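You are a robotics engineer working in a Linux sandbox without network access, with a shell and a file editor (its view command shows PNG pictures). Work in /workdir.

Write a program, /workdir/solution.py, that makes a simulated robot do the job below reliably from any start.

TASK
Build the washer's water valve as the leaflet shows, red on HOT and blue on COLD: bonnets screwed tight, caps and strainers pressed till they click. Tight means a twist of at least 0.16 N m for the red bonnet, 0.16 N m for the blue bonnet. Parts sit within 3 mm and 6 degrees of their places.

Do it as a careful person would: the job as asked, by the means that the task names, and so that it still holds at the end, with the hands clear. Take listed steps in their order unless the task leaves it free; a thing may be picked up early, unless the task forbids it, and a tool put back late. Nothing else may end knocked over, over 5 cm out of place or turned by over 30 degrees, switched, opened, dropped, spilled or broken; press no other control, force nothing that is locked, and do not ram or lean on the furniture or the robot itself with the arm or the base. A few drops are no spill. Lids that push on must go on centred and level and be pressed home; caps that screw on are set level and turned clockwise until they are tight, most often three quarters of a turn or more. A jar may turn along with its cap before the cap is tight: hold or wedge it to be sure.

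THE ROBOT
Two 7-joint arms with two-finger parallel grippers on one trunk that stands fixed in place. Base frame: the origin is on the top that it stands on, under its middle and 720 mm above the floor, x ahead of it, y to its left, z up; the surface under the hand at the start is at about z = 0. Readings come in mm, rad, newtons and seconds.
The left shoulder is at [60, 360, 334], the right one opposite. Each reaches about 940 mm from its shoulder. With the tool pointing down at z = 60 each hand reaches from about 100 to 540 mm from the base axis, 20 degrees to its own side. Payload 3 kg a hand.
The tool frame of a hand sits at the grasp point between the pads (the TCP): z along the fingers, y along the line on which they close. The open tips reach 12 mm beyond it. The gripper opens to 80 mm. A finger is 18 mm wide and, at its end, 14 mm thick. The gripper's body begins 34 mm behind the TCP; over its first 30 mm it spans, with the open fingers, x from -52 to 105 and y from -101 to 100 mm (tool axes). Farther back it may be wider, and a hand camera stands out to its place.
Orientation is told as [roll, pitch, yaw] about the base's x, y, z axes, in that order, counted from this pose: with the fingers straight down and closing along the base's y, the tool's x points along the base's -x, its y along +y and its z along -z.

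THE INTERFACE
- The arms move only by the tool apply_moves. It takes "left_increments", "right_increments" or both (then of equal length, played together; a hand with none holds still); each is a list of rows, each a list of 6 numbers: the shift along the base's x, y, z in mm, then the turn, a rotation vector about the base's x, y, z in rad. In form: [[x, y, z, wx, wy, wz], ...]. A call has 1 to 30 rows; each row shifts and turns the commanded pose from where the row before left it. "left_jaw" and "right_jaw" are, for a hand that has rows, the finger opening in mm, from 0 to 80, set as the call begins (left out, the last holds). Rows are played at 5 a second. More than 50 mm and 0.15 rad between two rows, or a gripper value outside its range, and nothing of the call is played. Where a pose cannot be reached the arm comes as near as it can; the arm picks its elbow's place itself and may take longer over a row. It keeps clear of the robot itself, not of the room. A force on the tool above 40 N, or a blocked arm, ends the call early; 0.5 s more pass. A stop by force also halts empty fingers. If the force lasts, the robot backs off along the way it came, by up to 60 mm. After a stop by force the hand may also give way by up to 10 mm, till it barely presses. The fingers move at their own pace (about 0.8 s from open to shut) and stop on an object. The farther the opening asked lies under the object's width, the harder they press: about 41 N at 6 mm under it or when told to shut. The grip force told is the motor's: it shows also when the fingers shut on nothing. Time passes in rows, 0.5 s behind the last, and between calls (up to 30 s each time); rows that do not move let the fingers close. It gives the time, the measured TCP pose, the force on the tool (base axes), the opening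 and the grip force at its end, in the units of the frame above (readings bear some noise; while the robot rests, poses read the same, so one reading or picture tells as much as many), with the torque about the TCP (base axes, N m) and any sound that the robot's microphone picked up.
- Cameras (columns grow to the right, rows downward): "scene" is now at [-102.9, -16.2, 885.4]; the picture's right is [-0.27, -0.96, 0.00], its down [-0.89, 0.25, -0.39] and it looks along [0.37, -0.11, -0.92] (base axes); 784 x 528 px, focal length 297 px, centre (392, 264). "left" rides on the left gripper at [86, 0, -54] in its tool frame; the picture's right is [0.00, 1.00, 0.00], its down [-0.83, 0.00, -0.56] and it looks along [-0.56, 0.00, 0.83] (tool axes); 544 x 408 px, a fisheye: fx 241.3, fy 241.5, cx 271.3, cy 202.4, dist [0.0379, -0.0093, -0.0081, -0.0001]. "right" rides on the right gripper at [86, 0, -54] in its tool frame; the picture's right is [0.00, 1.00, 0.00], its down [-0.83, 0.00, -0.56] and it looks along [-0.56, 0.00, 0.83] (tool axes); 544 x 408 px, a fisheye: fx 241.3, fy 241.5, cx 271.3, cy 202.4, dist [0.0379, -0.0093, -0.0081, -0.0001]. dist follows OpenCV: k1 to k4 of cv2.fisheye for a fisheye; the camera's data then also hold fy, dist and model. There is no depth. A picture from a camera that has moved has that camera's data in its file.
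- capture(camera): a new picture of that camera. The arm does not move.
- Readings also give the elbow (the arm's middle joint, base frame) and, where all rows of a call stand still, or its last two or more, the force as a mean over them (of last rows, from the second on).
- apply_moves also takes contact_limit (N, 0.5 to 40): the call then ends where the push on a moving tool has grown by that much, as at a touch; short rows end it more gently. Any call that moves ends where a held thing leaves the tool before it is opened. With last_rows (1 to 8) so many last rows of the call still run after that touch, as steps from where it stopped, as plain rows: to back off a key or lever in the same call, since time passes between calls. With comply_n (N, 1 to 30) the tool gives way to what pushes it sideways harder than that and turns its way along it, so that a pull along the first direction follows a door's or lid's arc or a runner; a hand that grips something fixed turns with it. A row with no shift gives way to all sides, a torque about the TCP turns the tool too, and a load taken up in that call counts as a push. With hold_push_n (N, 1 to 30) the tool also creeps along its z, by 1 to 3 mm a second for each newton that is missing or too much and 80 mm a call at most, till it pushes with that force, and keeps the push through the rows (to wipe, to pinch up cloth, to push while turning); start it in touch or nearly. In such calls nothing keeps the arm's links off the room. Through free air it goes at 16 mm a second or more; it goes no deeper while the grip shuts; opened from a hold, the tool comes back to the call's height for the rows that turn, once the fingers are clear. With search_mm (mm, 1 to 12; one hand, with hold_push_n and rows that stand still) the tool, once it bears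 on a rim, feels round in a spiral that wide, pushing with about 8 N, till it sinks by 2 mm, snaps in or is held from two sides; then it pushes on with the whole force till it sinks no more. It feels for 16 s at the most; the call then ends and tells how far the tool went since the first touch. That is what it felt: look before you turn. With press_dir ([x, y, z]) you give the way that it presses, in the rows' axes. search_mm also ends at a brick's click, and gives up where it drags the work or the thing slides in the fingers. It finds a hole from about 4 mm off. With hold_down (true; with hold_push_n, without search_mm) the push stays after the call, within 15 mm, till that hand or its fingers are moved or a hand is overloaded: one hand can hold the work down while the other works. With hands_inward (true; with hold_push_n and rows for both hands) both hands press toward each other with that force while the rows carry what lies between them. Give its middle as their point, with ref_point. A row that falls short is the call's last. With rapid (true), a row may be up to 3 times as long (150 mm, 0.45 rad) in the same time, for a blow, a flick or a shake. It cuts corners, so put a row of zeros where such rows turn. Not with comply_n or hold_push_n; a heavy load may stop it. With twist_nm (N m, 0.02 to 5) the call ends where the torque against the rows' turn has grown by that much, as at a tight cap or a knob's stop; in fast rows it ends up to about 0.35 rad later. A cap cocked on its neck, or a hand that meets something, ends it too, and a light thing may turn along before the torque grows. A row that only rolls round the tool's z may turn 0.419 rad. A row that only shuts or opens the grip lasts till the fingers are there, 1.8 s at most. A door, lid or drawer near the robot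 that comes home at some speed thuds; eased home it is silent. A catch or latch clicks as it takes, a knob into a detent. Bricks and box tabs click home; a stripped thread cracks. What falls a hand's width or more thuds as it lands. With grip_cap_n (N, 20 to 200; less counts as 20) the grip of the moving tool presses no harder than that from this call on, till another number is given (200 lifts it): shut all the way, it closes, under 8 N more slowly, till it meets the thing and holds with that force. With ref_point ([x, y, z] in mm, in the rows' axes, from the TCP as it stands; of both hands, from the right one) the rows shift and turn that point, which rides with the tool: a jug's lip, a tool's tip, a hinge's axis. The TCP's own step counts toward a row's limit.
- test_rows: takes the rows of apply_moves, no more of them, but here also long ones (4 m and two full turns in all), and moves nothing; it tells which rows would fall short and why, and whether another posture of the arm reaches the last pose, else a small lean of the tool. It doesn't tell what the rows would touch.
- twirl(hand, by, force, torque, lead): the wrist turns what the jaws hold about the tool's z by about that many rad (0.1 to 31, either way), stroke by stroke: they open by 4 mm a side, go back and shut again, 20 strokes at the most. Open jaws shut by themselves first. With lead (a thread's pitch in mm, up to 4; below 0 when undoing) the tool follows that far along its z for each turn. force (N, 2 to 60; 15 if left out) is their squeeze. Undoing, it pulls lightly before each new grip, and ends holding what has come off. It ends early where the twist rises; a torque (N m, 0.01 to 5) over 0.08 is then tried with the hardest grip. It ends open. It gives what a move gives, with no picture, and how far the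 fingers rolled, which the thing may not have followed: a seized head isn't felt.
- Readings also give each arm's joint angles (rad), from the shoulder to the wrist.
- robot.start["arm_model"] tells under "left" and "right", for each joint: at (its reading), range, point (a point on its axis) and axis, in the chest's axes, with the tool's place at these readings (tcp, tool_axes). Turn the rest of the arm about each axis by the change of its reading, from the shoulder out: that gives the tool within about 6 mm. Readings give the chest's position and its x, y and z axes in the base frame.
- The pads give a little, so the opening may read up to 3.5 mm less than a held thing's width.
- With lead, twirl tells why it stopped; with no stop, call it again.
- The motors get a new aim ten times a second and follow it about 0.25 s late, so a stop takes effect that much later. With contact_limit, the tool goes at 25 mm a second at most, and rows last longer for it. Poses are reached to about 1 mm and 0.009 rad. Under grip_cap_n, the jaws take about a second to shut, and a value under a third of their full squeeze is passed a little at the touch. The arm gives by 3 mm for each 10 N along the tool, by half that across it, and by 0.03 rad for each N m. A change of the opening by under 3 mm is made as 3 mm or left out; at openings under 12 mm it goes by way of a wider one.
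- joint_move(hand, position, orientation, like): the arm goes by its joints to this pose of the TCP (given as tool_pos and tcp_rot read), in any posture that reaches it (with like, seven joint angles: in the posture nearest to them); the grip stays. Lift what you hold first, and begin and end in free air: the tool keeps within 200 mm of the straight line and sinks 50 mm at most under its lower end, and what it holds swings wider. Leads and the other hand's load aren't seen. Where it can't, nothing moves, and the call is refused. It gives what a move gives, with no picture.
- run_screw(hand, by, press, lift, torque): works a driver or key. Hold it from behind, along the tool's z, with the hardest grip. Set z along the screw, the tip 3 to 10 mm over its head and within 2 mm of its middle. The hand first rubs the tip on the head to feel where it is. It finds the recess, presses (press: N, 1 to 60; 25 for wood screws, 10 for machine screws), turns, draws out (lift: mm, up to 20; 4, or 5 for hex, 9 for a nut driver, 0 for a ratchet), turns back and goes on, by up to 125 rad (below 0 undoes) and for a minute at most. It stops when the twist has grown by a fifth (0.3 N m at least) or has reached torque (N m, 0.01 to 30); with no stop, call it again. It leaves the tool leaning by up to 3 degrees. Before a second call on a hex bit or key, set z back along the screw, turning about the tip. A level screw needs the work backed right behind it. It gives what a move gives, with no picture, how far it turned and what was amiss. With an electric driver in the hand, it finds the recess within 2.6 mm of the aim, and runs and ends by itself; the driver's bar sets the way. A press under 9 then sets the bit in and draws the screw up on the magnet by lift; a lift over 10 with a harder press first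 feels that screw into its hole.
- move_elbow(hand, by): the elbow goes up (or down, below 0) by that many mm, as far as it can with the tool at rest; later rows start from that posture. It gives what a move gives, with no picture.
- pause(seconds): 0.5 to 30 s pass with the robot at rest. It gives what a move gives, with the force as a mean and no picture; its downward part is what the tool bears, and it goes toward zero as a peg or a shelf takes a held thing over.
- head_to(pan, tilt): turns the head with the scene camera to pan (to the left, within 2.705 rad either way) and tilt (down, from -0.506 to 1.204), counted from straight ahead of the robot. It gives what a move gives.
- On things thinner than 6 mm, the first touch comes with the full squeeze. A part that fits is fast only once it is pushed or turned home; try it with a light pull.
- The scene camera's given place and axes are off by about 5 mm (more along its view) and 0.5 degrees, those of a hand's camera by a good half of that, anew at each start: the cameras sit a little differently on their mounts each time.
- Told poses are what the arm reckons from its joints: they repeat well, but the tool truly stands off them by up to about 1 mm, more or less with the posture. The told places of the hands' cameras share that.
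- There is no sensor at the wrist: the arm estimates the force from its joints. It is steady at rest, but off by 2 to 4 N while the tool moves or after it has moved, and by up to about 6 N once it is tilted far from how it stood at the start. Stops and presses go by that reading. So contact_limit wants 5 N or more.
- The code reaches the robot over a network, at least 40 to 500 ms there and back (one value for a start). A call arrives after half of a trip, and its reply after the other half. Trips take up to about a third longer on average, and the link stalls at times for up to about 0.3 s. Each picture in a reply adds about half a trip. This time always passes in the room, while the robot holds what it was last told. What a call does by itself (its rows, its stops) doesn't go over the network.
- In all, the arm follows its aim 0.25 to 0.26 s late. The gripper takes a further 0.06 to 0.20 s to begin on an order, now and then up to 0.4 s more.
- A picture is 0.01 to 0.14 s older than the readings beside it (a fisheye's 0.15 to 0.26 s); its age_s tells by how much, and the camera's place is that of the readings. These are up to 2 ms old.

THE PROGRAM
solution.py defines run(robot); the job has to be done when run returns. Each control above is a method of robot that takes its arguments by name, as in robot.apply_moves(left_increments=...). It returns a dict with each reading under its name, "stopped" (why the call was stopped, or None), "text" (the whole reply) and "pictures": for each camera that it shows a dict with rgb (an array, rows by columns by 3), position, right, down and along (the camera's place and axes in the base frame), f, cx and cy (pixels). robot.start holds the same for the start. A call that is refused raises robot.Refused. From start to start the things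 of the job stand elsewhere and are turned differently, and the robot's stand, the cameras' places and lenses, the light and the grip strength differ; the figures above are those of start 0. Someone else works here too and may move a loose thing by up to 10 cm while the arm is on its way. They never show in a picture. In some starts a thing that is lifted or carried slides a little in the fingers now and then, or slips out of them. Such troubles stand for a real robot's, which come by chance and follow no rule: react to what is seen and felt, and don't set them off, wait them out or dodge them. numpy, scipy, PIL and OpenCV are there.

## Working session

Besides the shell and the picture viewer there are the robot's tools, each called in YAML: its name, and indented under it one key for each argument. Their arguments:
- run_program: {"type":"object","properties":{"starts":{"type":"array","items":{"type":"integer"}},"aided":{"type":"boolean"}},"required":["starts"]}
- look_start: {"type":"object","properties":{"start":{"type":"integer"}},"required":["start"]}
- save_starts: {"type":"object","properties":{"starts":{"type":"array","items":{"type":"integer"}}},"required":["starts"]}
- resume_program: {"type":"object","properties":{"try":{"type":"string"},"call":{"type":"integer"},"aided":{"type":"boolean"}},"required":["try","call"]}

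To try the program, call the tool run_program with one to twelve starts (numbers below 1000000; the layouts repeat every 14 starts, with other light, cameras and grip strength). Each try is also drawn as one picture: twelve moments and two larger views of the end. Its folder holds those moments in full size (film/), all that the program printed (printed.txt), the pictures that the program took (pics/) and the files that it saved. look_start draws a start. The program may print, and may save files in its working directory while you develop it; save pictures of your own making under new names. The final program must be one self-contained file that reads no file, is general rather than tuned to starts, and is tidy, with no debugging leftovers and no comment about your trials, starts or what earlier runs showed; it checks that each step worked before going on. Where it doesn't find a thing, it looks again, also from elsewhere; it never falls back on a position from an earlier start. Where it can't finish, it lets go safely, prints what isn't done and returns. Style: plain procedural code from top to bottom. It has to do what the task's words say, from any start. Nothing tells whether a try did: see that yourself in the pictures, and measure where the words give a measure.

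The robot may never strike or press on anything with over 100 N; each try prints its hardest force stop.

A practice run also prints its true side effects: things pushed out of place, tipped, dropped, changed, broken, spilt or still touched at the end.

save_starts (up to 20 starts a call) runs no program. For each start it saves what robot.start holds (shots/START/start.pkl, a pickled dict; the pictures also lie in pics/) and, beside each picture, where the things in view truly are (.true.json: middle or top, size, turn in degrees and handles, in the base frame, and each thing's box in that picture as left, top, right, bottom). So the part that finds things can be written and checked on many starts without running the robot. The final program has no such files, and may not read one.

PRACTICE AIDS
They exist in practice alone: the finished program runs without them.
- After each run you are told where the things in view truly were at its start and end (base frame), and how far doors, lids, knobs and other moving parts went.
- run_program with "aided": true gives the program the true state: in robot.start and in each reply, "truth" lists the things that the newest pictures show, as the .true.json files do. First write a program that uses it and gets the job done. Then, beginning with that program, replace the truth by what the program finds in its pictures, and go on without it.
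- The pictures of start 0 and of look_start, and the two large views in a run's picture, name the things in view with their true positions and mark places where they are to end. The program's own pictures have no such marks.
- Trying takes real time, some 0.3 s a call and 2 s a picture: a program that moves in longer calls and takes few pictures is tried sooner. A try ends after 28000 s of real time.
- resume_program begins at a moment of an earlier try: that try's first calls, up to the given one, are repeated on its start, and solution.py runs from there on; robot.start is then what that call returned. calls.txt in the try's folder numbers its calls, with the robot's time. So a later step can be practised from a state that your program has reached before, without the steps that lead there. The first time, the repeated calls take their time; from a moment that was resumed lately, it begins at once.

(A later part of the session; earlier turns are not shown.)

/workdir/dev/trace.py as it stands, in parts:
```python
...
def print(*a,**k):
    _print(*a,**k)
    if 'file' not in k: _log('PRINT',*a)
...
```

run_program:
  starts: [1260,1261,1262,1263,1264,1265,1266,1268,1269,1270,1272,1273]
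  aided: false

```text
start 1260: the program ran to its end; ended at 1105 s after 456 calls; force stops 0; side effects: none; picture: runs/029_start1260/film.png
truly, at the start (base frame, mm): black diaphragm middle [291.0, 64.0, 9.0], turned 116.0 degrees; steel plunger middle [439.0, -285.0, 32.0], turned -71.0 degrees; solenoid coil middle [64.0, 111.0, 17.0], turned 143.0 degrees; black diaphragm middle [557.0, -402.0, 9.0], turned 101.0 degrees; steel plunger middle [457.0, -338.0, 32.0], turned -71.0 degrees; solenoid coil middle [500.0, -190.0, 17.0], turned 43.0 degrees; red bonnet middle [433.0, -474.0, 16.0], turned 176.0 degrees; red coil cap middle [-51.0, -156.0, 13.0], turned -168.0 degrees; inlet strainer middle [409.0, -188.0, 14.0], turned 11.0 degrees; blue bonnet middle [404.0, -53.0, 16.0], turned 71.0 degrees; blue coil cap middle [282.0, -372.0, 13.0], turned -149.0 degrees; inlet strainer middle [542.0, -455.0, 14.0], turned -135.0 degrees; leaflet middle [568.0, 10.0, 133.0], turned -49.0 degrees; plunger holder middle [448.0, -312.0, 11.0], turned -71.0 degrees
truly, at the end (base frame, mm): solenoid coil middle [328.0, -222.0, 75.0], turned -45.0 degrees; solenoid coil middle [272.0, -167.0, 75.0], turned -46.0 degrees; red bonnet middle [267.0, -171.0, 72.0], turned -83.0 degrees; red coil cap middle [267.0, -171.0, 106.0], turned 162.0 degrees; inlet strainer middle [228.0, -211.0, 42.0], turned -3.0 degrees; blue bonnet middle [324.0, -228.0, 72.0], turned -42.0 degrees; blue coil cap middle [324.0, -228.0, 106.0], turned -148.0 degrees; inlet strainer middle [284.0, -267.0, 42.0], turned 150.0 degrees; leaflet middle [568.0, 10.0, 133.0], turned -49.0 degrees
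the hand has no room to fit the red cap as it holds it; trying again
The valve is built.

start 1261: the program ran to its end; ended at 981 s after 446 calls; force stops 0; side effects: none; picture: runs/029_start1261/film.png
truly, at the start (base frame, mm): black diaphragm middle [400.0, -85.0, 9.0], turned -67.0 degrees; steel plunger middle [368.0, -361.0, 32.0], turned -43.0 degrees; solenoid coil middle [251.0, -370.0, 17.0], turned -74.0 degrees; black diaphragm middle [565.0, -235.0, 9.0], turned -162.0 degrees; steel plunger middle [409.0, -399.0, 32.0], turned -43.0 degrees; solenoid coil middle [529.0, -351.0, 17.0], turned 140.0 degrees; red bonnet middle [342.0, -487.0, 16.0], turned 177.0 degrees; red coil cap middle [114.0, -128.0, 13.0], turned -97.0 degrees; inlet strainer middle [145.0, 0.0, 14.0], turned 170.0 degrees; blue bonnet middle [124.0, -231.0, 16.0], turned 153.0 degrees; blue coil cap middle [626.0, -397.0, 13.0], turned -140.0 degrees; inlet strainer middle [603.0, -468.0, 14.0], turned 118.0 degrees; leaflet middle [543.0, 15.0, 133.0], turned -49.0 degrees; plunger holder middle [389.0, -380.0, 11.0], turned -43.0 degrees
truly, at the end (base frame, mm): solenoid coil middle [272.0, -166.0, 75.0], turned -45.0 degrees; solenoid coil middle [329.0, -223.0, 75.0], turned -46.0 degrees; red bonnet middle [267.0, -171.0, 72.0], turned -70.0 degrees; red coil cap middle [267.0, -171.0, 106.0], turned -97.0 degrees; inlet strainer middle [228.0, -211.0, 42.0], turned -177.0 degrees; blue bonnet middle [324.0, -228.0, 72.0], turned -134.0 degrees; blue coil cap middle [324.0, -228.0, 106.0], turned -111.0 degrees; inlet strainer middle [284.0, -267.0, 42.0], turned 44.0 degrees; leaflet middle [543.0, 15.0, 133.0], turned -49.0 degrees
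The valve is built.

start 1262: the program ran to its end; ended at 977 s after 447 calls; force stops 0; side effects: none; picture: runs/029_start1262/film.png
truly, at the start (base frame, mm): black diaphragm middle [334.0, 119.0, 9.0], turned -174.0 degrees; steel plunger middle [158.0, 123.0, 32.0], turned -151.0 degrees; solenoid coil middle [543.0, 276.0, 17.0], turned -162.0 degrees; black diaphragm middle [58.0, -131.0, 9.0], turned -154.0 degrees; red bonnet middle [260.0, -11.0, 16.0], turned 98.0 degrees; red coil cap middle [623.0, 438.0, 13.0], turned -123.0 degrees; inlet strainer middle [485.0, 401.0, 14.0], turned -129.0 degrees; blue bonnet middle [373.0, 351.0, 16.0], turned 176.0 degrees; blue coil cap middle [155.0, -58.0, 13.0], turned 15.0 degrees; inlet strainer middle [328.0, 18.0, 14.0], turned -25.0 degrees; leaflet middle [600.0, 59.0, 133.0], turned -140.0 degrees; plunger holder middle [133.0, 109.0, 11.0], turned -151.0 degrees
truly, at the end (base frame, mm): solenoid coil middle [328.0, 223.0, 75.0], turned -136.0 degrees; solenoid coil middle [272.0, 167.0, 75.0], turned -135.0 degrees; red bonnet middle [324.0, 228.0, 72.0], turned 4.0 degrees; red coil cap middle [324.0, 228.0, 106.0], turned -109.0 degrees; inlet strainer middle [228.0, 211.0, 42.0], turned -24.0 degrees; blue bonnet middle [267.0, 171.0, 72.0], turned -40.0 degrees; blue coil cap middle [267.0, 171.0, 106.0], turned -104.0 degrees; inlet strainer middle [284.0, 267.0, 42.0], turned 110.0 degrees
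The valve is built.

start 1263: the program ran to its end; ended at 972 s after 428 calls; force stops 0; side effects: none; picture: runs/029_start1263/film.png
truly, at the start (base frame, mm): black diaphragm middle [295.0, 10.0, 9.0], turned 167.0 degrees; steel plunger middle [462.0, -249.0, 32.0], turned -12.0 degrees; solenoid coil middle [183.0, 0.0, 17.0], turned 175.0 degrees; black diaphragm middle [350.0, -365.0, 9.0], turned -18.0 degrees; steel plunger middle [517.0, -260.0, 32.0], turned -12.0 degrees; solenoid coil middle [635.0, -428.0, 17.0], turned 180.0 degrees; red bonnet middle [530.0, -519.0, 16.0], turned -38.0 degrees; red coil cap middle [155.0, -138.0, 13.0], turned -91.0 degrees; inlet strainer middle [141.0, -265.0, 14.0], turned 69.0 degrees; blue bonnet middle [44.0, -162.0, 16.0], turned -149.0 degrees; blue coil cap middle [269.0, -553.0, 13.0], turned 74.0 degrees; inlet strainer middle [422.0, -311.0, 14.0], turned -113.0 degrees; leaflet middle [603.0, -57.0, 133.0], turned -32.0 degrees; plunger holder middle [489.0, -255.0, 11.0], turned -12.0 degrees
truly, at the end (base frame, mm): solenoid coil middle [272.0, -167.0, 75.0], turned -45.0 degrees; solenoid coil middle [329.0, -223.0, 75.0], turned -43.0 degrees; red bonnet middle [267.0, -171.0, 72.0], turned 14.0 degrees; red coil cap middle [267.0, -171.0, 106.0], turned -76.0 degrees; inlet strainer middle [228.0, -211.0, 42.0], turned 39.0 degrees; blue bonnet middle [324.0, -228.0, 72.0], turned -89.0 degrees; blue coil cap middle [324.0, -228.0, 106.0], turned -31.0 degrees; inlet strainer middle [284.0, -267.0, 42.0], turned -83.0 degrees
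The valve is built.

start 1264: the program ran to its end; ended at 1069 s after 432 calls; force stops 0; side effects: none; picture: runs/029_start1264/film.png
truly, at the start (base frame, mm): black diaphragm middle [100.0, -44.0, 9.0], turned -173.0 degrees; steel plunger middle [450.0, -331.0, 32.0], turned -9.0 degrees; solenoid coil middle [253.0, 52.0, 17.0], turned 0.0 degrees; black diaphragm middle [603.0, -425.0, 9.0], turned 23.0 degrees; steel plunger middle [505.0, -339.0, 32.0], turned -9.0 degrees; solenoid coil middle [430.0, -103.0, 17.0], turned -144.0 degrees; red bonnet middle [261.0, -521.0, 16.0], turned -90.0 degrees; red coil cap middle [302.0, -98.0, 13.0], turned 52.0 degrees; inlet strainer middle [179.0, -316.0, 14.0], turned 141.0 degrees; blue bonnet middle [141.0, 112.0, 16.0], turned 38.0 degrees; blue coil cap middle [442.0, -496.0, 13.0], turned -151.0 degrees; inlet strainer middle [230.0, -369.0, 14.0], turned 85.0 degrees; leaflet middle [552.0, 8.0, 133.0], turned -40.0 degrees; plunger holder middle [478.0, -335.0, 11.0], turned -9.0 degrees
truly, at the end (base frame, mm): solenoid coil middle [329.0, -223.0, 75.0], turned -46.0 degrees; solenoid coil middle [273.0, -167.0, 75.0], turned -46.0 degrees; red bonnet middle [267.0, -171.0, 72.0], turned -26.0 degrees; red coil cap middle [267.0, -171.0, 106.0], turned 52.0 degrees; inlet strainer middle [284.0, -267.0, 42.0], turned 156.0 degrees; blue bonnet middle [324.0, -228.0, 72.0], turned 178.0 degrees; blue coil cap middle [324.0, -228.0, 106.0], turned -135.0 degrees; inlet strainer middle [228.0, -211.0, 42.0], turned 86.0 degrees; leaflet middle [552.0, 8.0, 133.0], turned -40.0 degrees
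The valve is built.

start 1265: the program ran to its end; ended at 956 s after 381 calls; force stops 0; side effects: none; picture: runs/029_start1265/film.png
truly, at the start (base frame, mm): black diaphragm middle [169.0, 48.0, 9.0], turned -45.0 degrees; steel plunger middle [409.0, -302.0, 32.0], turned -39.0 degrees; solenoid coil middle [247.0, -38.0, 17.0], turned 111.0 degrees; black diaphragm middle [665.0, -274.0, 9.0], turned 87.0 degrees; steel plunger middle [452.0, -338.0, 32.0], turned -39.0 degrees; solenoid coil middle [421.0, -178.0, 17.0], turned 107.0 degrees; red bonnet middle [431.0, -497.0, 16.0], turned -67.0 degrees; red coil cap middle [333.0, -115.0, 13.0], turned -164.0 degrees; inlet strainer middle [95.0, -45.0, 14.0], turned 121.0 degrees; blue bonnet middle [238.0, 100.0, 16.0], turned 33.0 degrees; blue coil cap middle [373.0, -363.0, 13.0], turned -84.0 degrees; inlet strainer middle [514.0, -326.0, 14.0], turned 44.0 degrees; leaflet middle [558.0, 2.0, 133.0], turned -29.0 degrees; plunger holder middle [430.0, -320.0, 11.0], turned -39.0 degrees
truly, at the end (base frame, mm): solenoid coil middle [329.0, -223.0, 75.0], turned -45.0 degrees; solenoid coil middle [272.0, -167.0, 75.0], turned -45.0 degrees; red bonnet middle [267.0, -171.0, 72.0], turned -56.0 degrees; red coil cap middle [267.0, -171.0, 106.0], turned -164.0 degrees; inlet strainer middle [284.0, -267.0, 42.0], turned 47.0 degrees; blue bonnet middle [324.0, -228.0, 72.0], turned -60.0 degrees; blue coil cap middle [324.0, -228.0, 106.0], turned -84.0 degrees; inlet strainer middle [228.0, -211.0, 42.0], turned -91.0 degrees; leaflet middle [558.0, 2.0, 133.0], turned -29.0 degrees
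The valve is built.

start 1266: the program ran to its end; ended at 1189 s after 465 calls; force stops 0; side effects: none; picture: runs/029_start1266/film.png
truly, at the start (base frame, mm): black diaphragm middle [451.0, 265.0, 9.0], turned -8.0 degrees; steel plunger middle [146.0, 74.0, 32.0], turned -162.0 degrees; solenoid coil middle [516.0, 402.0, 17.0], turned -87.0 degrees; black diaphragm middle [395.0, 98.0, 9.0], turned 113.0 degrees; steel plunger middle [93.0, 57.0, 32.0], turned -162.0 degrees; solenoid coil middle [374.0, 340.0, 17.0], turned 98.0 degrees; red bonnet middle [73.0, 218.0, 16.0], turned 76.0 degrees; red coil cap middle [390.0, 418.0, 13.0], turned 3.0 degrees; inlet strainer middle [218.0, 262.0, 14.0], turned 173.0 degrees; blue bonnet middle [634.0, 345.0, 16.0], turned -19.0 degrees; blue coil cap middle [-93.0, 175.0, 13.0], turned 71.0 degrees; inlet strainer middle [50.0, -75.0, 14.0], turned -106.0 degrees; leaflet middle [568.0, -9.0, 133.0], turned -144.0 degrees
truly, at the end (base frame, mm): solenoid coil middle [273.0, 167.0, 75.0], turned -135.0 degrees; solenoid coil middle [328.0, 224.0, 75.0], turned -134.0 degrees; red bonnet middle [324.0, 228.0, 72.0], turned 14.0 degrees; red coil cap middle [324.0, 228.0, 106.0], turned -12.0 degrees; inlet strainer middle [284.0, 267.0, 42.0], turned 173.0 degrees; blue bonnet middle [267.0, 171.0, 72.0], turned 29.0 degrees; blue coil cap middle [267.0, 171.0, 106.0], turned 71.0 degrees; inlet strainer middle [228.0, 211.0, 42.0], turned 134.0 degrees; leaflet middle [568.0, -9.0, 133.0], turned -144.0 degrees
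the fingers do not feel the diaphragm where it was seen; trying again
The valve is built.

start 1268: the program ran to its end; ended at 905 s after 400 calls; force stops 0; side effects: none; picture: runs/029_start1268/film.png
truly, at the start (base frame, mm): black diaphragm middle [243.0, -9.0, 9.0], turned 79.0 degrees; steel plunger middle [420.0, -183.0, 32.0], turned -37.0 degrees; solenoid coil middle [153.0, 106.0, 17.0], turned -163.0 degrees; black diaphragm middle [337.0, -101.0, 9.0], turned 15.0 degrees; steel plunger middle [465.0, -216.0, 32.0], turned -37.0 degrees; solenoid coil middle [293.0, -401.0, 17.0], turned 91.0 degrees; red bonnet middle [585.0, -424.0, 16.0], turned -2.0 degrees; red coil cap middle [290.0, -61.0, 13.0], turned 66.0 degrees; inlet strainer middle [107.0, 43.0, 14.0], turned 60.0 degrees; blue bonnet middle [140.0, -82.0, 16.0], turned 71.0 degrees; blue coil cap middle [558.0, -227.0, 13.0], turned -96.0 degrees; inlet strainer middle [668.0, -292.0, 14.0], turned 3.0 degrees; leaflet middle [577.0, -17.0, 133.0], turned -47.0 degrees; plunger holder middle [442.0, -199.0, 11.0], turned -37.0 degrees
truly, at the end (base frame, mm): solenoid coil middle [329.0, -223.0, 75.0], turned -46.0 degrees; solenoid coil middle [271.0, -166.0, 75.0], turned -45.0 degrees; red bonnet middle [267.0, -171.0, 72.0], turned -49.0 degrees; red coil cap middle [267.0, -171.0, 106.0], turned 51.0 degrees; inlet strainer middle [228.0, -211.0, 42.0], turned 60.0 degrees; blue bonnet middle [324.0, -228.0, 72.0], turned 0.0 degrees; blue coil cap middle [324.0, -228.0, 106.0], turned -112.0 degrees; inlet strainer middle [284.0, -267.0, 42.0], turned -59.0 degrees
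The valve is built.

start 1269: the program ran to its end; ended at 901 s after 402 calls; force stops 0; side effects: none; picture: runs/029_start1269/film.png
truly, at the start (base frame, mm): black diaphragm middle [605.0, 309.0, 9.0], turned -116.0 degrees; steel plunger middle [246.0, 8.0, 32.0], turned -149.0 degrees; solenoid coil middle [207.0, 286.0, 17.0], turned -61.0 degrees; black diaphragm middle [28.0, -114.0, 9.0], turned 79.0 degrees; steel plunger middle [199.0, -20.0, 32.0], turned -149.0 degrees; solenoid coil middle [426.0, 286.0, 17.0], turned 118.0 degrees; red bonnet middle [351.0, 80.0, 16.0], turned 171.0 degrees; red coil cap middle [379.0, 353.0, 13.0], turned -146.0 degrees; inlet strainer middle [354.0, 439.0, 14.0], turned -152.0 degrees; blue bonnet middle [501.0, 252.0, 16.0], turned 89.0 degrees; blue coil cap middle [415.0, 158.0, 13.0], turned 154.0 degrees; inlet strainer middle [337.0, -99.0, 14.0], turned 175.0 degrees; leaflet middle [572.0, 41.0, 133.0], turned -143.0 degrees
truly, at the end (base frame, mm): solenoid coil middle [329.0, 223.0, 75.0], turned -135.0 degrees; solenoid coil middle [272.0, 167.0, 75.0], turned -134.0 degrees; red bonnet middle [324.0, 228.0, 72.0], turned 16.0 degrees; red coil cap middle [324.0, 228.0, 106.0], turned -146.0 degrees; inlet strainer middle [284.0, 267.0, 42.0], turned 172.0 degrees; blue bonnet middle [267.0, 171.0, 72.0], turned 69.0 degrees; blue coil cap middle [267.0, 171.0, 106.0], turned 154.0 degrees; inlet strainer middle [228.0, 211.0, 42.0], turned -64.0 degrees; plunger holder middle [222.0, -6.0, 11.0], turned -149.0 degrees
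the fingers do not feel the strainer where it was seen; trying again
The valve is built.

start 1270: the program ran to its end; ended at 878 s after 399 calls; force stops 0; side effects: none; picture: runs/029_start1270/film.png
truly, at the start (base frame, mm): black diaphragm middle [127.0, -36.0, 9.0], turned 54.0 degrees; steel plunger middle [428.0, -343.0, 32.0], turned -54.0 degrees; solenoid coil middle [456.0, -206.0, 17.0], turned -88.0 degrees; black diaphragm middle [293.0, -398.0, 9.0], turned 152.0 degrees; steel plunger middle [461.0, -388.0, 32.0], turned -54.0 degrees; solenoid coil middle [565.0, -424.0, 17.0], turned 19.0 degrees; red bonnet middle [375.0, -122.0, 16.0], turned 84.0 degrees; red coil cap middle [189.0, -327.0, 13.0], turned 61.0 degrees; inlet strainer middle [13.0, -172.0, 14.0], turned -34.0 degrees; blue bonnet middle [307.0, -9.0, 16.0], turned 35.0 degrees; blue coil cap middle [346.0, -374.0, 13.0], turned -70.0 degrees; inlet strainer middle [161.0, -222.0, 14.0], turned 42.0 degrees; leaflet middle [517.0, 39.0, 133.0], turned -53.0 degrees; plunger holder middle [444.0, -365.0, 11.0], turned -54.0 degrees
truly, at the end (base frame, mm): solenoid coil middle [272.0, -166.0, 75.0], turned -46.0 degrees; solenoid coil middle [329.0, -223.0, 75.0], turned -46.0 degrees; red bonnet middle [267.0, -171.0, 72.0], turned 2.0 degrees; red coil cap middle [267.0, -171.0, 106.0], turned 46.0 degrees; inlet strainer middle [284.0, -267.0, 42.0], turned -37.0 degrees; blue bonnet middle [324.0, -228.0, 72.0], turned -26.0 degrees; blue coil cap middle [324.0, -228.0, 106.0], turned -70.0 degrees; inlet strainer middle [228.0, -211.0, 42.0], turned 14.0 degrees; leaflet middle [517.0, 39.0, 133.0], turned -53.0 degrees
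The valve is built.

start 1272: the program ran to its end; ended at 985 s after 442 calls; force stops 0; side effects: none; picture: runs/029_start1272/film.png
truly, at the start (base frame, mm): black diaphragm middle [395.0, 37.0, 9.0], turned -114.0 degrees; steel plunger middle [233.0, -312.0, 32.0], turned -77.0 degrees; solenoid coil middle [157.0, -9.0, 17.0], turned -21.0 degrees; black diaphragm middle [452.0, -470.0, 9.0], turned 64.0 degrees; steel plunger middle [246.0, -366.0, 32.0], turned -77.0 degrees; solenoid coil middle [405.0, -397.0, 17.0], turned 3.0 degrees; red bonnet middle [247.0, -512.0, 16.0], turned -123.0 degrees; red coil cap middle [351.0, -199.0, 13.0], turned 110.0 degrees; inlet strainer middle [367.0, 198.0, 14.0], turned -136.0 degrees; blue bonnet middle [177.0, 145.0, 16.0], turned -66.0 degrees; blue coil cap middle [129.0, -226.0, 13.0], turned 161.0 degrees; inlet strainer middle [99.0, -157.0, 14.0], turned -60.0 degrees; leaflet middle [561.0, -112.0, 133.0], turned -96.0 degrees; plunger holder middle [240.0, -339.0, 11.0], turned -77.0 degrees
truly, at the end (base frame, mm): solenoid coil middle [274.0, -110.0, 75.0], turned -92.0 degrees; solenoid coil middle [275.0, -190.0, 75.0], turned -90.0 degrees; red bonnet middle [268.0, -110.0, 72.0], turned 47.0 degrees; red coil cap middle [268.0, -110.0, 106.0], turned 110.0 degrees; inlet strainer middle [212.0, -190.0, 42.0], turned -107.0 degrees; blue bonnet middle [268.0, -190.0, 72.0], turned 49.0 degrees; blue coil cap middle [268.0, -190.0, 106.0], turned 162.0 degrees; inlet strainer middle [212.0, -110.0, 42.0], turned -151.0 degrees
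the fingers do not feel the coil where it was seen; trying again
The valve is built.

start 1273: the program ran to its end; ended at 974 s after 408 calls; force stops 0; side effects: none; picture: runs/029_start1273/film.png
truly, at the start (base frame, mm): black diaphragm middle [192.0, -110.0, 9.0], turned -18.0 degrees; steel plunger middle [314.0, -373.0, 32.0], turned -29.0 degrees; solenoid coil middle [199.0, -328.0, 17.0], turned -125.0 degrees; black diaphragm middle [425.0, -129.0, 9.0], turned 147.0 degrees; steel plunger middle [363.0, -401.0, 32.0], turned -29.0 degrees; solenoid coil middle [292.0, -28.0, 17.0], turned -113.0 degrees; red bonnet middle [425.0, -278.0, 16.0], turned -156.0 degrees; red coil cap middle [381.0, -81.0, 13.0], turned 85.0 degrees; inlet strainer middle [97.0, 22.0, 14.0], turned 160.0 degrees; blue bonnet middle [196.0, 60.0, 16.0], turned 62.0 degrees; blue coil cap middle [400.0, -183.0, 13.0], turned -129.0 degrees; inlet strainer middle [493.0, -418.0, 14.0], turned 140.0 degrees; leaflet middle [558.0, -43.0, 133.0], turned -39.0 degrees; plunger holder middle [339.0, -387.0, 11.0], turned -29.0 degrees
truly, at the end (base frame, mm): solenoid coil middle [328.0, -223.0, 75.0], turned -44.0 degrees; solenoid coil middle [272.0, -166.0, 75.0], turned -45.0 degrees; red bonnet middle [267.0, -171.0, 72.0], turned 31.0 degrees; red coil cap middle [267.0, -171.0, 106.0], turned 71.0 degrees; inlet strainer middle [284.0, -267.0, 42.0], turned 53.0 degrees; blue bonnet middle [324.0, -228.0, 72.0], turned 62.0 degrees; blue coil cap middle [324.0, -228.0, 106.0], turned -129.0 degrees; inlet strainer middle [228.0, -211.0, 42.0], turned 37.0 degrees
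The valve is built.
```

View /workdir/runs/029_start1272/film.png

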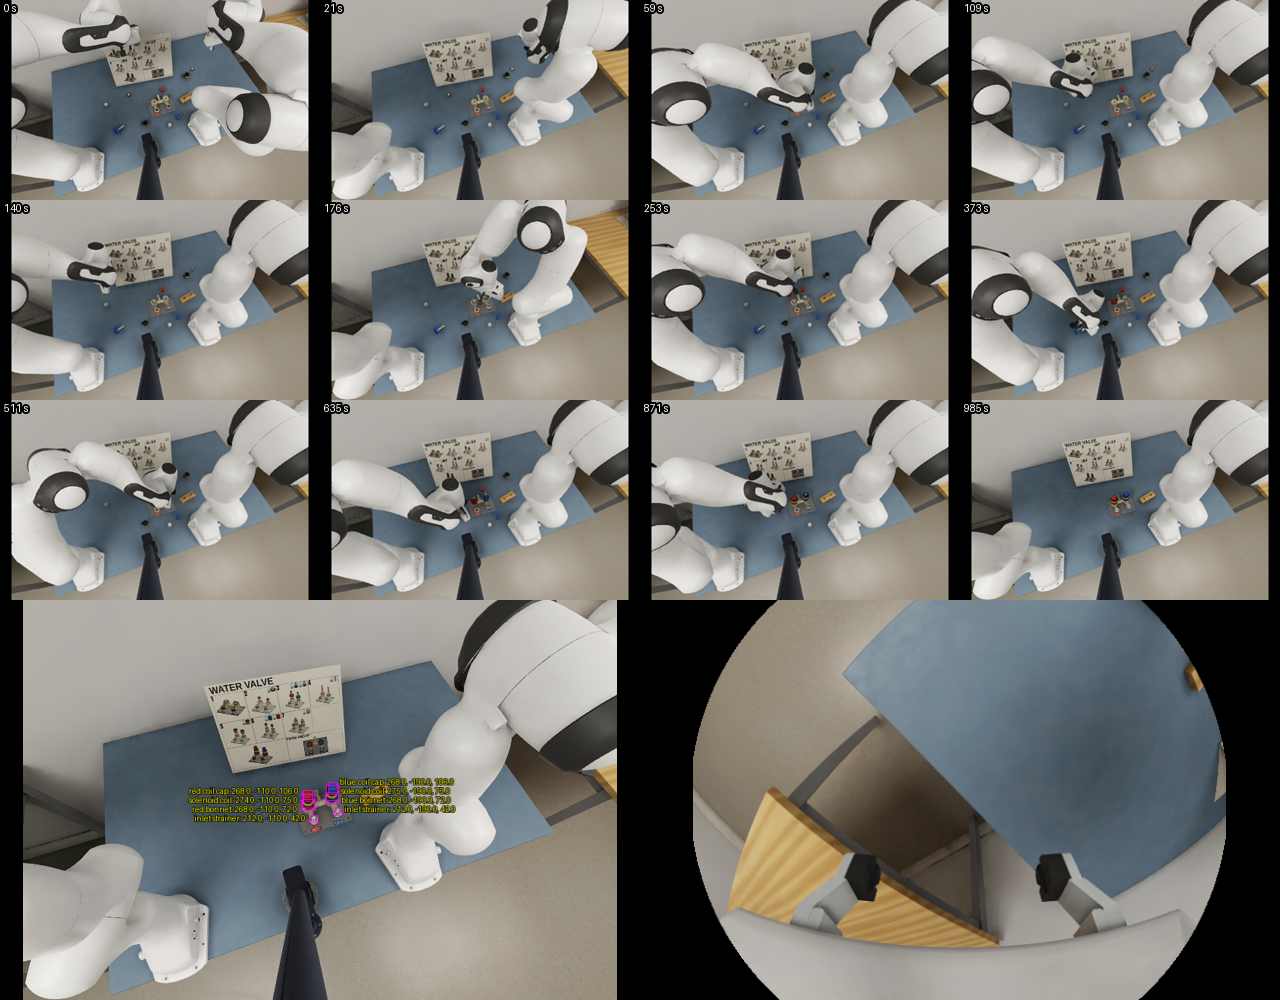

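```bash
cd /workdir; ls runs/029_start1272 runs/029_start1272/film; grep -n -i twirl runs/029_start12*/calls.txt | cut -c1-260 | head -30; sed -n 505,530p solution.py
```

```text
runs/029_start1272:
calls.txt
film
film.png
pics
printed.txt
solution.py

runs/029_start1272/film:
00_0s.png
01_21s.png
02_59s.png
03_109s.png
04_140s.png
05_176s.png
06_253s.png
07_373s.png
08_511s.png
09_635s.png
10_871s.png
11_985s.png
runs/029_start1260/calls.txt:139:139 356.4 s twirl
runs/029_start1260/calls.txt:140:140 391.0 s twirl
runs/029_start1260/calls.txt:200:200 552.1 s twirl
runs/029_start1260/calls.txt:201:201 587.4 s twirl
runs/029_start1261/calls.txt:115:115 282.4 s twirl
runs/029_start1261/calls.txt:116:116 325.1 s twirl
runs/029_start1261/calls.txt:192:192 495.2 s twirl
runs/029_start1261/calls.txt:193:193 538.5 s twirl
runs/029_start1262/calls.txt:121:121 291.3 s twirl
runs/029_start1262/calls.txt:122:122 327.7 s twirl
runs/029_start1262/calls.txt:181:181 484.9 s twirl
runs/029_start1262/calls.txt:182:182 520.7 s twirl
runs/029_start1263/calls.txt:123:123 295.5 s twirl
runs/029_start1263/calls.txt:124:124 332.6 s twirl
runs/029_start1263/calls.txt:184:184 493.2 s twirl
runs/029_start1263/calls.txt:185:185 535.9 s twirl
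runs/029_start1264/calls.txt:152:152 398.5 s twirl
runs/029_start1264/calls.txt:153:153 434.9 s twirl
runs/029_start1264/calls.txt:195:195 577.8 s twirl
runs/029_start1264/calls.txt:196:196 614.9 s twirl
runs/029_start1265/calls.txt:123:123 327.1 s twirl
runs/029_start1265/calls.txt:124:124 362.3 s twirl
runs/029_start1265/calls.txt:184:184 533.0 s twirl
runs/029_start1265/calls.txt:185:185 576.8 s twirl
runs/029_start1266/calls.txt:145:145 388.2 s twirl
runs/029_start1266/calls.txt:146:146 425.6 s twirl
runs/029_start1266/calls.txt:190:190 571.6 s twirl
runs/029_start1266/calls.txt:191:191 608.2 s twirl
runs/029_start1268/calls.txt:119:119 291.4 s twirl
runs/029_start1268/calls.txt:120:120 327.6 s twirl
    if len(order) == 0:
        return None
    best = order[np.argmin(cost[order])]
    return cost[best], q[best]


# ---------------------------------------------------------------- moving

DOWN = pose(turn=(0, np.pi, 0))


def note(reply):
    """Keeps the readings of a reply, and reports an arm that was blocked."""
    if "blocked" in str(reply["stopped"]):
        print(reply["stopped"])
    for hand in HANDS:
        T = pose(reply[hand + "_tool_pos"])
        T[:3, :3] = Rotation.from_euler("xyz", reply[hand + "_tcp_rot"]).as_matrix() @ DOWN[:3, :3]
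        S["tool"][hand] = T
        S["joints"][hand] = np.array(reply[hand + "_joint angles"])
        S["jaw"][hand] = reply[hand + "_grip_width"]
    S["clicked"] = S["clicked"] or any(sound in str(reply.get("heard")) for sound in ("snap", "click"))
    return reply


def play(hand, rows, jaw=None, **options):
```

```bash
cd /workdir; grep -rh -i -E "twist" runs/*/printed.txt runs/*/log.txt 2>/dev/null | cut -c1-330 | sort | uniq -c | sort -rn | head -12; ls runs/029_start1260/pics | tail -4; python - <<'E'
import glob
from PIL import Image, ImageDraw
tiles=[]
for d in sorted(glob.glob('runs/029_start*')):
    p=sorted(f for f in glob.glob(d+'/pics/*.png') if 'scene' not in f)[-1]
    im=Image.open(p).convert('RGB').resize((408,306)); ImageDraw.Draw(im).text((4,4),d[-4:]+' '+p.split('/')[-1],fill=(255,255,0)); tiles.append(im)
W=Image.new('RGB',(408*4,306*3))
for i,t in enumerate(tiles): W.paste(t,(408*(i%4),306*(i//4)))
W.save('a.png')
E
```

```text
      1 [393  925s]      twirl {'by': 12, 'force': 30, 'torque': 0.22, 'lead': 2.0} [ 324.  -227.1   84.4] F [0.8, 0.7, 0.5] w 25.4 the twist at the wrist rose to the torque asked for {'stops so far': '5, the hardest at 40 N', 'fingers rolled': 7.278, 'strokes': 6}
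      1 [319  844s]      twirl {'by': 12, 'force': 30, 'torque': 0.22, 'lead': 2.0} [ 323.5 -227.4   87.5] F [0.3, 1.1, 0.2] w 25.1 the twist at the wrist rose to the torque asked for {'fingers rolled': 6.877, 'strokes': 5}
      1 [274  720s]      twirl {'by': 12, 'force': 30, 'torque': 0.22, 'lead': 2.0} [ 324.5 -227.9   85.1] F [0.3, -1.4, -1.0] w 24.5 the twist at the wrist rose to the torque asked for {'fingers rolled': 6.493, 'strokes': 4}
      1 [267  771s]      twirl {'by': 12, 'force': 30, 'torque': 0.22, 'lead': 2.0} [ 324.7 -228.4   87.7] F [-0.5, 2.0, -1.8] w 26.1 the twist at the wrist rose to the torque asked for {'fingers rolled': 7.103, 'strokes': 5}
      1 [257  732s]      twirl {'by': 12, 'force': 30, 'torque': 0.22, 'lead': 2.0} [266.6 171.7  84.1] F [-0.1, -2.3, -2.4] w 24.4 the twist at the wrist rose to the torque asked for {'fingers rolled': 6.615, 'strokes': 5}
      1 [252  757s]      twirl {'by': 12, 'force': 30, 'torque': 0.22, 'lead': 2.0} [ 324.8 -226.4   84.5] F [0.4, 0.9, -1.1] w 25.0 the twist at the wrist rose to the torque asked for {'fingers rolled': 6.981, 'strokes': 5}
      1 [252  754s]      twirl {'by': 12, 'force': 30, 'torque': 0.22, 'lead': 2.0} [ 323.3 -227.5   86.6] F [-0.4, 1.0, -0.6] w 24.5 the twist at the wrist rose to the torque asked for {'fingers rolled': 6.72, 'strokes': 5}
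      1 [247  590s]      twirl {'by': 12, 'force': 30, 'torque': 0.22, 'lead': 2.0} [ 265.4 -191.7   84.9] F [-1.1, -0.7, 0.1] w 25.2 the twist at the wrist rose to the torque asked for {'fingers rolled': 7.261, 'strokes': 5}
      1 [246  691s]      twirl {'by': 12, 'force': 30, 'torque': 0.22, 'lead': 2.0} [ 323.3 -228.3   84.3] F [-0.9, 1.7, 0.2] w 26.0 the twist at the wrist rose to the torque asked for {'fingers rolled': 6.894, 'strokes': 5}
      1 [245  635s]      twirl {'by': 12, 'force': 30, 'torque': 0.22, 'lead': 2.0} [266.9 171.4  85.8] F [0.8, -2.6, 1.0] w 25.4 the twist at the wrist rose to the torque asked for {'fingers rolled': 6.562, 'strokes': 5}
      1 [243  755s]      twirl {'by': 12, 'force': 30, 'torque': 0.22, 'lead': 2.0} [268.  170.6  84.8] F [-2.4, -0.3, 1.7] w 25.4 the twist at the wrist rose to the torque asked for {'fingers rolled': 6.597, 'strokes': 6}
      1 [243  623s]      twirl {'by': 12, 'force': 30, 'torque': 0.22, 'lead': 2.0} [ 325.  -227.7   84.7] F [0.1, -1.0, -0.2] w 25.0 the twist at the wrist rose to the torque asked for {'fingers rolled': 6.929, 'strokes': 5}
483_right.json
483_right.png
496_right.json
496_right.png
```

View /workdir/a.png

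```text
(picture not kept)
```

```bash
cd /workdir; grep -n -E "#|\"\"\"" solution.py | cut -c1-170 | sed -n 1,220p
```

```text
1:"""Builds the washer's water valve in the leaflet's order:
5:"""
13:S = {}  # all that is known about the robot and the room during a run
17:    """A step did not work."""
20:# ---------------------------------------------------------------- poses
23:    """The pose with this position and rotation vector."""
39:    """The pose shifted and turned about its own origin, along the base's axes."""
54:    """The fingers point down; a positive lean raises the camera's side."""
58:# ---------------------------------------------------------------- shapes
77:# Each part stands on the origin of its own frame; its first piece is its heart. The coil's terminals point along y.
93:RESTS = {  # the tilts at which a thing can rest on the table
97:# The valve's frame lies on the table midway between the seats, with y toward the outlet.
113:# The corners of the leaflet, which stands like a tent and whose face leans back along its y.
146:    """How far a shape reaches in a direction."""
171:    """The ways in which a thing can stand or lie, the rare ones after a fall; a coil rolls onto its terminals."""
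177:    """The attitude that a part takes when it is let go in a pose."""
183:    """The pose of a thing that touches the table with its middle over the spot, in an attitude turned by yaw."""
188:# ---------------------------------------------------------------- the arms' kinematics
208:    """For each row of joint angles: the poses of the base, the seven links and the tool."""
224:    """The joint angles that put the tool at T, over the whole range of the last joint."""
257:    """How far each posture is from the nearest end of a joint."""
262:    """The postures that straight rows to the pose goal lead through, from each given posture."""
278:# ---------------------------------------------------------------- the robot's bulk, as balls
280:ARM_BALLS = np.array([  # link, centre in the link's frame, radius
290:HAND_BALLS = np.array(  # in the tool's frame: the palm, the box behind it, the camera and its stalk
299:BASE_BALLS = np.array(  # the room round an arm's base that the robot keeps both hands out of
315:    """The balls, given in a frame, for each of that frame's poses."""
321:    """The left arm is the mirror image of the right one."""
331:    """For each posture: the balls of an arm and its hand."""
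336:# ---------------------------------------------------------------- clearance
340:LOW_THINGS = 62.0  # no loose part stands higher
341:HIGHEST = 440.0  # nearer to its head, the robot may swing an elbow up into the shelf
345:    """For each row of balls: the gap to the table."""
350:    """For each row of balls: the gap to the nearest of the other balls."""
356:    """For each row of balls: the gap to the wall, to the shelf on it and to the leaflet."""
366:    """For each row of balls: the gap to a shape that stands on the table."""
382:    """What an arm has to keep clear of, on the table and of the robot, once the other arm rests."""
386:    other_arm[2:, 3] += 20  # the robot wants a wide berth between its arms
392:    """For each row of a hand's balls: the room that it has to spare."""
398:    """For each posture: the room that the moving links have to spare."""
409:    """Balls round what the hand holds, in the tool's frame."""
416:    """The same for postures on the way, where hand and load stay over the parts and point down."""
424:# ---------------------------------------------------------------- ways through the joints' space
435:    """Postures to pass on the way to the goal, or None: two trees grow till they meet, then corners are cut."""
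459:        if k > 40 and k % 4 > 1:  # a folded arm, with its hand down, gets through narrow places
462:        if came and k % 2 == 0:  # the way that led into a tight corner also leads out of it
482:    """(cost, posture) at the first tool pose from which straight rows pass all the others, or None."""
511:# ---------------------------------------------------------------- moving
517:    """Keeps the readings of a reply, and reports an arm that was blocked."""
531:    """Plays rows, and keeps the pose that they command, which the arm only comes near."""
549:    """Moves the tool straight to a pose."""
565:    """Goes to a posture by the joints; tells whether the robot took the move."""
578:    """Whether joint_move takes the straight way between two postures."""
585:    """Takes the arm to a posture through free air, and tells whether it got there.
587:    A step that the robot refuses is cut short, and at last made by rows."""
608:    """Lifts the hand straight back to the height that it came down from."""
623:    """A folded posture, swung away from the work as far as the room allows."""
637:# ---------------------------------------------------------------- cameras
674:    """Where the pixels' rays meet the height z."""
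680:    """The image's values at an array of pixels; zero outside it."""
687:    """A picture with its corrected camera pose and its colours counted from the table's."""
714:    """For each ray: the distance to the shape and the number of the piece that it meets, or -1."""
735:    """Marks the pixels that the balls cover."""
774:# ---------------------------------------------------------------- fitting shapes to edges
775:# An edge point is a row: place, direction, and +1 or -1 where its outer or inner side is the lighter one.
805:    """The edges between colours that a shape shows to the eye, both in the shape's frame."""
834:    """Where the picture shows each edge point: pixel, normal and weight."""
850:    """The values that lay edges onto the pictures, and the share of the edges that is found there.
853:    the view and the edges' pose); spread tells how far from zero each value is expected to lie."""
889:    """Fits the camera's place on the hand and the valve's pose to pictures from several sides."""
906:    """Refines a thing's pose; the spread is told along the axes of frame, and about its origin."""
918:# ---------------------------------------------------------------- finding things
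920:COLOURS = {  # light, warmth and green as counted from the table's, and how much each of them varies
938:    """Keeps the table's pose and half size, and the wall along its far side."""
961:    """The pixels that a shape covers, if it is grown by spare."""
967:    """The pixels that look steeply at the table, past the robot and the given shape."""
974:    """A square of the picture around a point, turned to face the camera; its cells are measured at that point."""
986:    """For each cell of a patch: how much better one of the named colours explains it than the table does."""
994:    """The thing moved along the table till its heart lies on the line from the eye through a point."""
1001:    """Shifts a thing by up to reach from the patch's middle, to where it explains the picture best."""
1016:    return dict(thing, gain=gain[i, j] * (patch["cell"] / np.linalg.norm(patch["middle"] - eye)) ** 2,  # a solid angle
1017:                fit=gain[i, j] / (seen[inside].sum() + 1),  # from -1 on bare table to 1 where all colours agree
1019:                free=(seen * table)[rim].sum() / (rim.sum() + 1),  # the share of its outline that borders on table
1024:    """A thing turned and shifted in ever smaller steps to explain the picture best."""
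1033:    """The few things of about this size, standing or lying, that explain the picture near a seed best."""
1051:    """How well a thing explains the picture within reach of where it is thought to be."""
1056:    """For each cell of a patch: the distance to a shape, and the gain of the colour that it shows there."""
1063:    """A patch round a point, with what the valve and the table would show there."""
1070:    """For each cell that a part covers: how much better the part explains it than the backdrop does."""
1076:    """Fits a part from several starting poses; gives the fit that agrees best with edges, colours and belief."""
1091:    """A loose part laid onto the picture's edges, with the share of its edges that is found."""
1099:    """The plunger that lies on the holder or by it, or None; it shows as a bright bar with dark flanks."""
1121:    """The plungers that stand in the holder's holes, or have fallen by it; only a hand's camera can tell."""
1137:    """Whether a match can be believed; pale parts look like bits of the robot, so they have to stand free."""
1143:    """The things of these kinds within reach of a place, the plainest first."""
1166:# ---------------------------------------------------------------- keeping track of the things
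1178:    """Whether the picture shows bare table where a thing was."""
1184:    """Whether a new sighting stands for an older one; a holder also stands for the plungers that were in it."""
1193:    """The pixels that may show loose things."""
1198:    """A lying part whose ends look alike is taken to point as it did, or else away from where it fell."""
1206:    """Brings the list of loose things in line with a picture, within reach of a place; gives what it shows."""
1222:    """A picture from the hand, and the things that it shows near the fingers."""
1239:    """Goes to the posture above a tool pose, and tells whether it got there; if not, that pose is barred."""
1250:    """Takes one of the empty hands that high above the handiest of some poses; gives that pose, or None."""
1262:    """Finds the table, the leaflet and the valve in a scene picture; tells whether all are there."""
1278:    """Looks at the valve from several sides to learn the camera's true place; gives the pictures and the valve."""
1299:    """Finds all things, parks the arms and calibrates the cameras on the valve."""
1329:    """The loose things of a kind, the surest and nearest first."""
1335:    """Looks at a place from above, each time from another side."""
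1343:    """Looks for a part: at likely places, then with the scene camera, then from above all over the table."""
1359:# ---------------------------------------------------------------- choosing grips and places
1361:GRIPS = {  # how far along its axis a part is held standing and lying, how deep the fingers reach, and their openings
1364:SITES = {  # a part's place along y and its height when home; how far above that it hovers, enters, comes to rest
1373:    """Whether the fingers meet a part neither across its axis nor end to end, and so turn it as they shut."""
1378:    """How wide the jaws open round a part that lies so in the tool's frame: wider across its foot, or end to end."""
1384:    """The hands that may fit a part; only the builder, the farther arm, has room to screw."""
1389:    """How far the fingers' lowest corner lies under the tool's point."""
1394:    """The tool poses in which the fingers hold a part across its axis."""
1407:    """Grips at the steepest slants, drawn back so that the fingers' very ends hold a part in a tight corner."""
1413:    """Groups of grips that do to move a part to a better place, the surest first."""
1416:    if kind == "bonnet" and is_lying(thing):  # by its ring
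1421:    if kind in ("plunger", "coil", "cap") and is_lying(thing):  # end to end
1425:    if kind == "coil" and is_upright(thing):  # above its terminals
1427:    if is_lying(thing):  # askew
1432:    if is_lying(thing) and kind not in ("plunger", "coil"):  # only just under its axis
1443:    """(cost, tool pose, posture that high above it) for some of the poses that the hand can come straight down to."""
1475:    """Whether the hand's camera can tell how a part is turned; for a coil it has to face the terminals."""
1480:    """The approaches that bring the part in work home, as the hand holds it."""
1498:    """Picks that lead straight home; a plunger, which stands badly on the table, may be held at a slant."""
1509:    """The most upright attitude in which the hand, by leaning, can set a part down after this grip."""
1518:    """Picks after which a lying part can be stood up, or one on its head be laid down."""
1532:    """Places on the table with room for a part, the best first."""
1544:    """(tool pose, posture above it, the part afterwards) to set a part down for its next step, or None."""
1554:        tools[:, 2, 3] += np.clip(2 - table_gap(carried(tools, hand_balls(jaw))), 0, 5)  # the fingers may end lower
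1563:    """(hand, tool pose, posture above it, attitude in which to set the part down or None to fit it), or None."""
1580:# ---------------------------------------------------------------- taking parts and setting them down
1587:    """Whether the hand can still come straight down to a pose, now that the things around it are seen afresh."""
1593:    """Goes gently down till the hand touches something, or is that far under a pose; gives the height left."""
1601:    """Whether a standing cap shows its dark bore."""
1608:    """A part as the hand's camera shows it now, or None; its former pose is tried along with the fresh sighting."""
1619:    weight = 4 if kind == "strainer" else 1  # gauze looks much like the table, so its edges count for more
1622:    if now is None and kind == "plunger":  # its steel may mirror the table, and show by its edges alone
1631:    if kind != "coil" and axis @ thing["pose"][:3, 2] > 0.9:  # a round part is taken to have kept its spin
1638:    """Comes straight down on a part and shuts the fingers on it."""
1659:    """Looks at a part from above, grips it and lifts it; tells False if things no longer stand as planned."""
1673:    """A held part as it is, or swung between the pads and slid along itself if that fits the picture clearly better."""
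1686:    """Brings the held part's pose in the hand up to date; tells False if it has not just slid, but swung round."""
1702:    """Opens the fingers, and lifts them clear."""
1711:    """Sets the held part down on a free place of the table.
1713:    A touch too high up is first taken for something in the way; the second time the part itself hangs lower."""
1754:    """Brings a part into a hand that can fit it, by way of the table and the other hand where needed."""
1766:# ---------------------------------------------------------------- fitting parts to the valve
1768:TIGHT = 0.22  # N m, with a margin over the 0.16 asked for
1773:    """Carries the held part over its site and looks at both; gives the tool's pose for the part being home."""
1789:    """Lowers the held part till it rests in its site, feeling round where it meets a rim."""
1810:    """Turns the bonnet till the twist shows it tight; one that binds early is taken off again."""
1825:    """The part in work as a picture shows it on its site, or None."""
1840:    """Looks at the site of the part in work, for a coil from the terminals' side; gives the part there, or None."""
1849:    """Takes the held part home, and makes sure of it: by the twist, by the click, or else by a look."""
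1866:    """Lifts the hand clear after a mishap; an empty hand looks around, and takes up a part that lies on the site."""
1903:# ---------------------------------------------------------------- the job
1906:    """Puts down what a hand still holds, and takes the arm out of the way."""
```

```bash
cd /workdir; cat > dev/mont2.py <<'E'
import glob,sys
from PIL import Image, ImageDraw
d,a,b,out=sys.argv[1],int(sys.argv[2]),int(sys.argv[3]),sys.argv[4]
ps=[f for f in sorted(glob.glob(d+'/pics/*.png')) if a<=int(f.split('/')[-1][:3])<=b and 'scene' not in f]
print(len(ps))
ps=ps[:20]
W=Image.new('RGB',(380*5,285*((len(ps)+4)//5)))
for i,p in enumerate(ps):
    im=Image.open(p).convert('RGB').resize((380,285)); ImageDraw.Draw(im).text((4,4),p.split('/')[-1],fill=(255,255,0)); W.paste(im,(380*(i%5),285*(i//5)))
W.save(out)
E
for s in 1260 1266 1269 1272; do echo $s; ls runs/029_start$s/pics | grep png | tr '\n' ' ' | sed 's/\.png//g; s/_left/L/g; s/_right/R/g; s/_scene/S/g'; echo; done
python dev/mont2.py runs/029_start1266 25 110 a.png; python dev/mont2.py runs/029_start1269 360 440 b.png; python dev/mont2.py runs/029_start1272 285 400 c.png; python dev/mont2.py runs/029_start1260 370 460 m0.png
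```

```text
1260
000L 000R 000S 009S 014R 019R 028L 032L 036L 040L 045L 055L 065L 075R 091R 100R 106R 120R 128R 135L 145L 153L 156L 167L 182L 191L 199L 204L 214L 222L 226L 236L 248L 257L 266L 269L 277L 286L 289L 292L 300L 309L 314L 327L 334L 337L 349L 357L 366L 383L 390L 393L 397L 403L 411L 421L 430L 437L 440L 450L 460L 469L 483R 496R 
1266
000L 000R 000S 014S 019L 024L 034R 039R 043R 047R 051R 063R 067R 070R 082R 092R 095R 106R 115R 120R 131R 139R 144R 154R 162R 166R 174R 192L 202L 209L 217R 225R 237R 246R 255R 258R 266R 275R 278R 287R 296R 302L 312L 319L 326R 329R 338R 346R 353L 361L 368L 376R 384R 401R 416R 428R 438R 446R 449R 459R 474R 485R 492R 495R 506R 
1269
000L 000R 000S 013S 018L 023L 031R 035R 039R 042R 050L 065L 074L 087R 100R 109R 114R 126R 134R 138R 147R 165L 177L 184L 192R 202R 215R 224R 233R 237R 245R 254R 257R 266R 274R 277R 289R 298R 301R 310R 319R 323R 331R 341R 349R 361L 371L 375L 378L 387L 403R 416R 423R 426R 435R 
1272
000L 000R 000S 009S 015R 020R 024R 029R 041L 045L 049L 053L 057L 070L 079L 087R 101R 110R 118R 131R 139R 150L 159L 171L 181L 189L 192L 201L 214L 225L 233L 238L 250L 258L 261L 271L 278L 281L 285L 294L 305L 309L 318L 322L 329R 339R 347R 355L 358L 361L 371L 379L 382L 390L 402L 412L 420L 423L 432L 443L 453L 464L 475L 
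12
10
16
12
```

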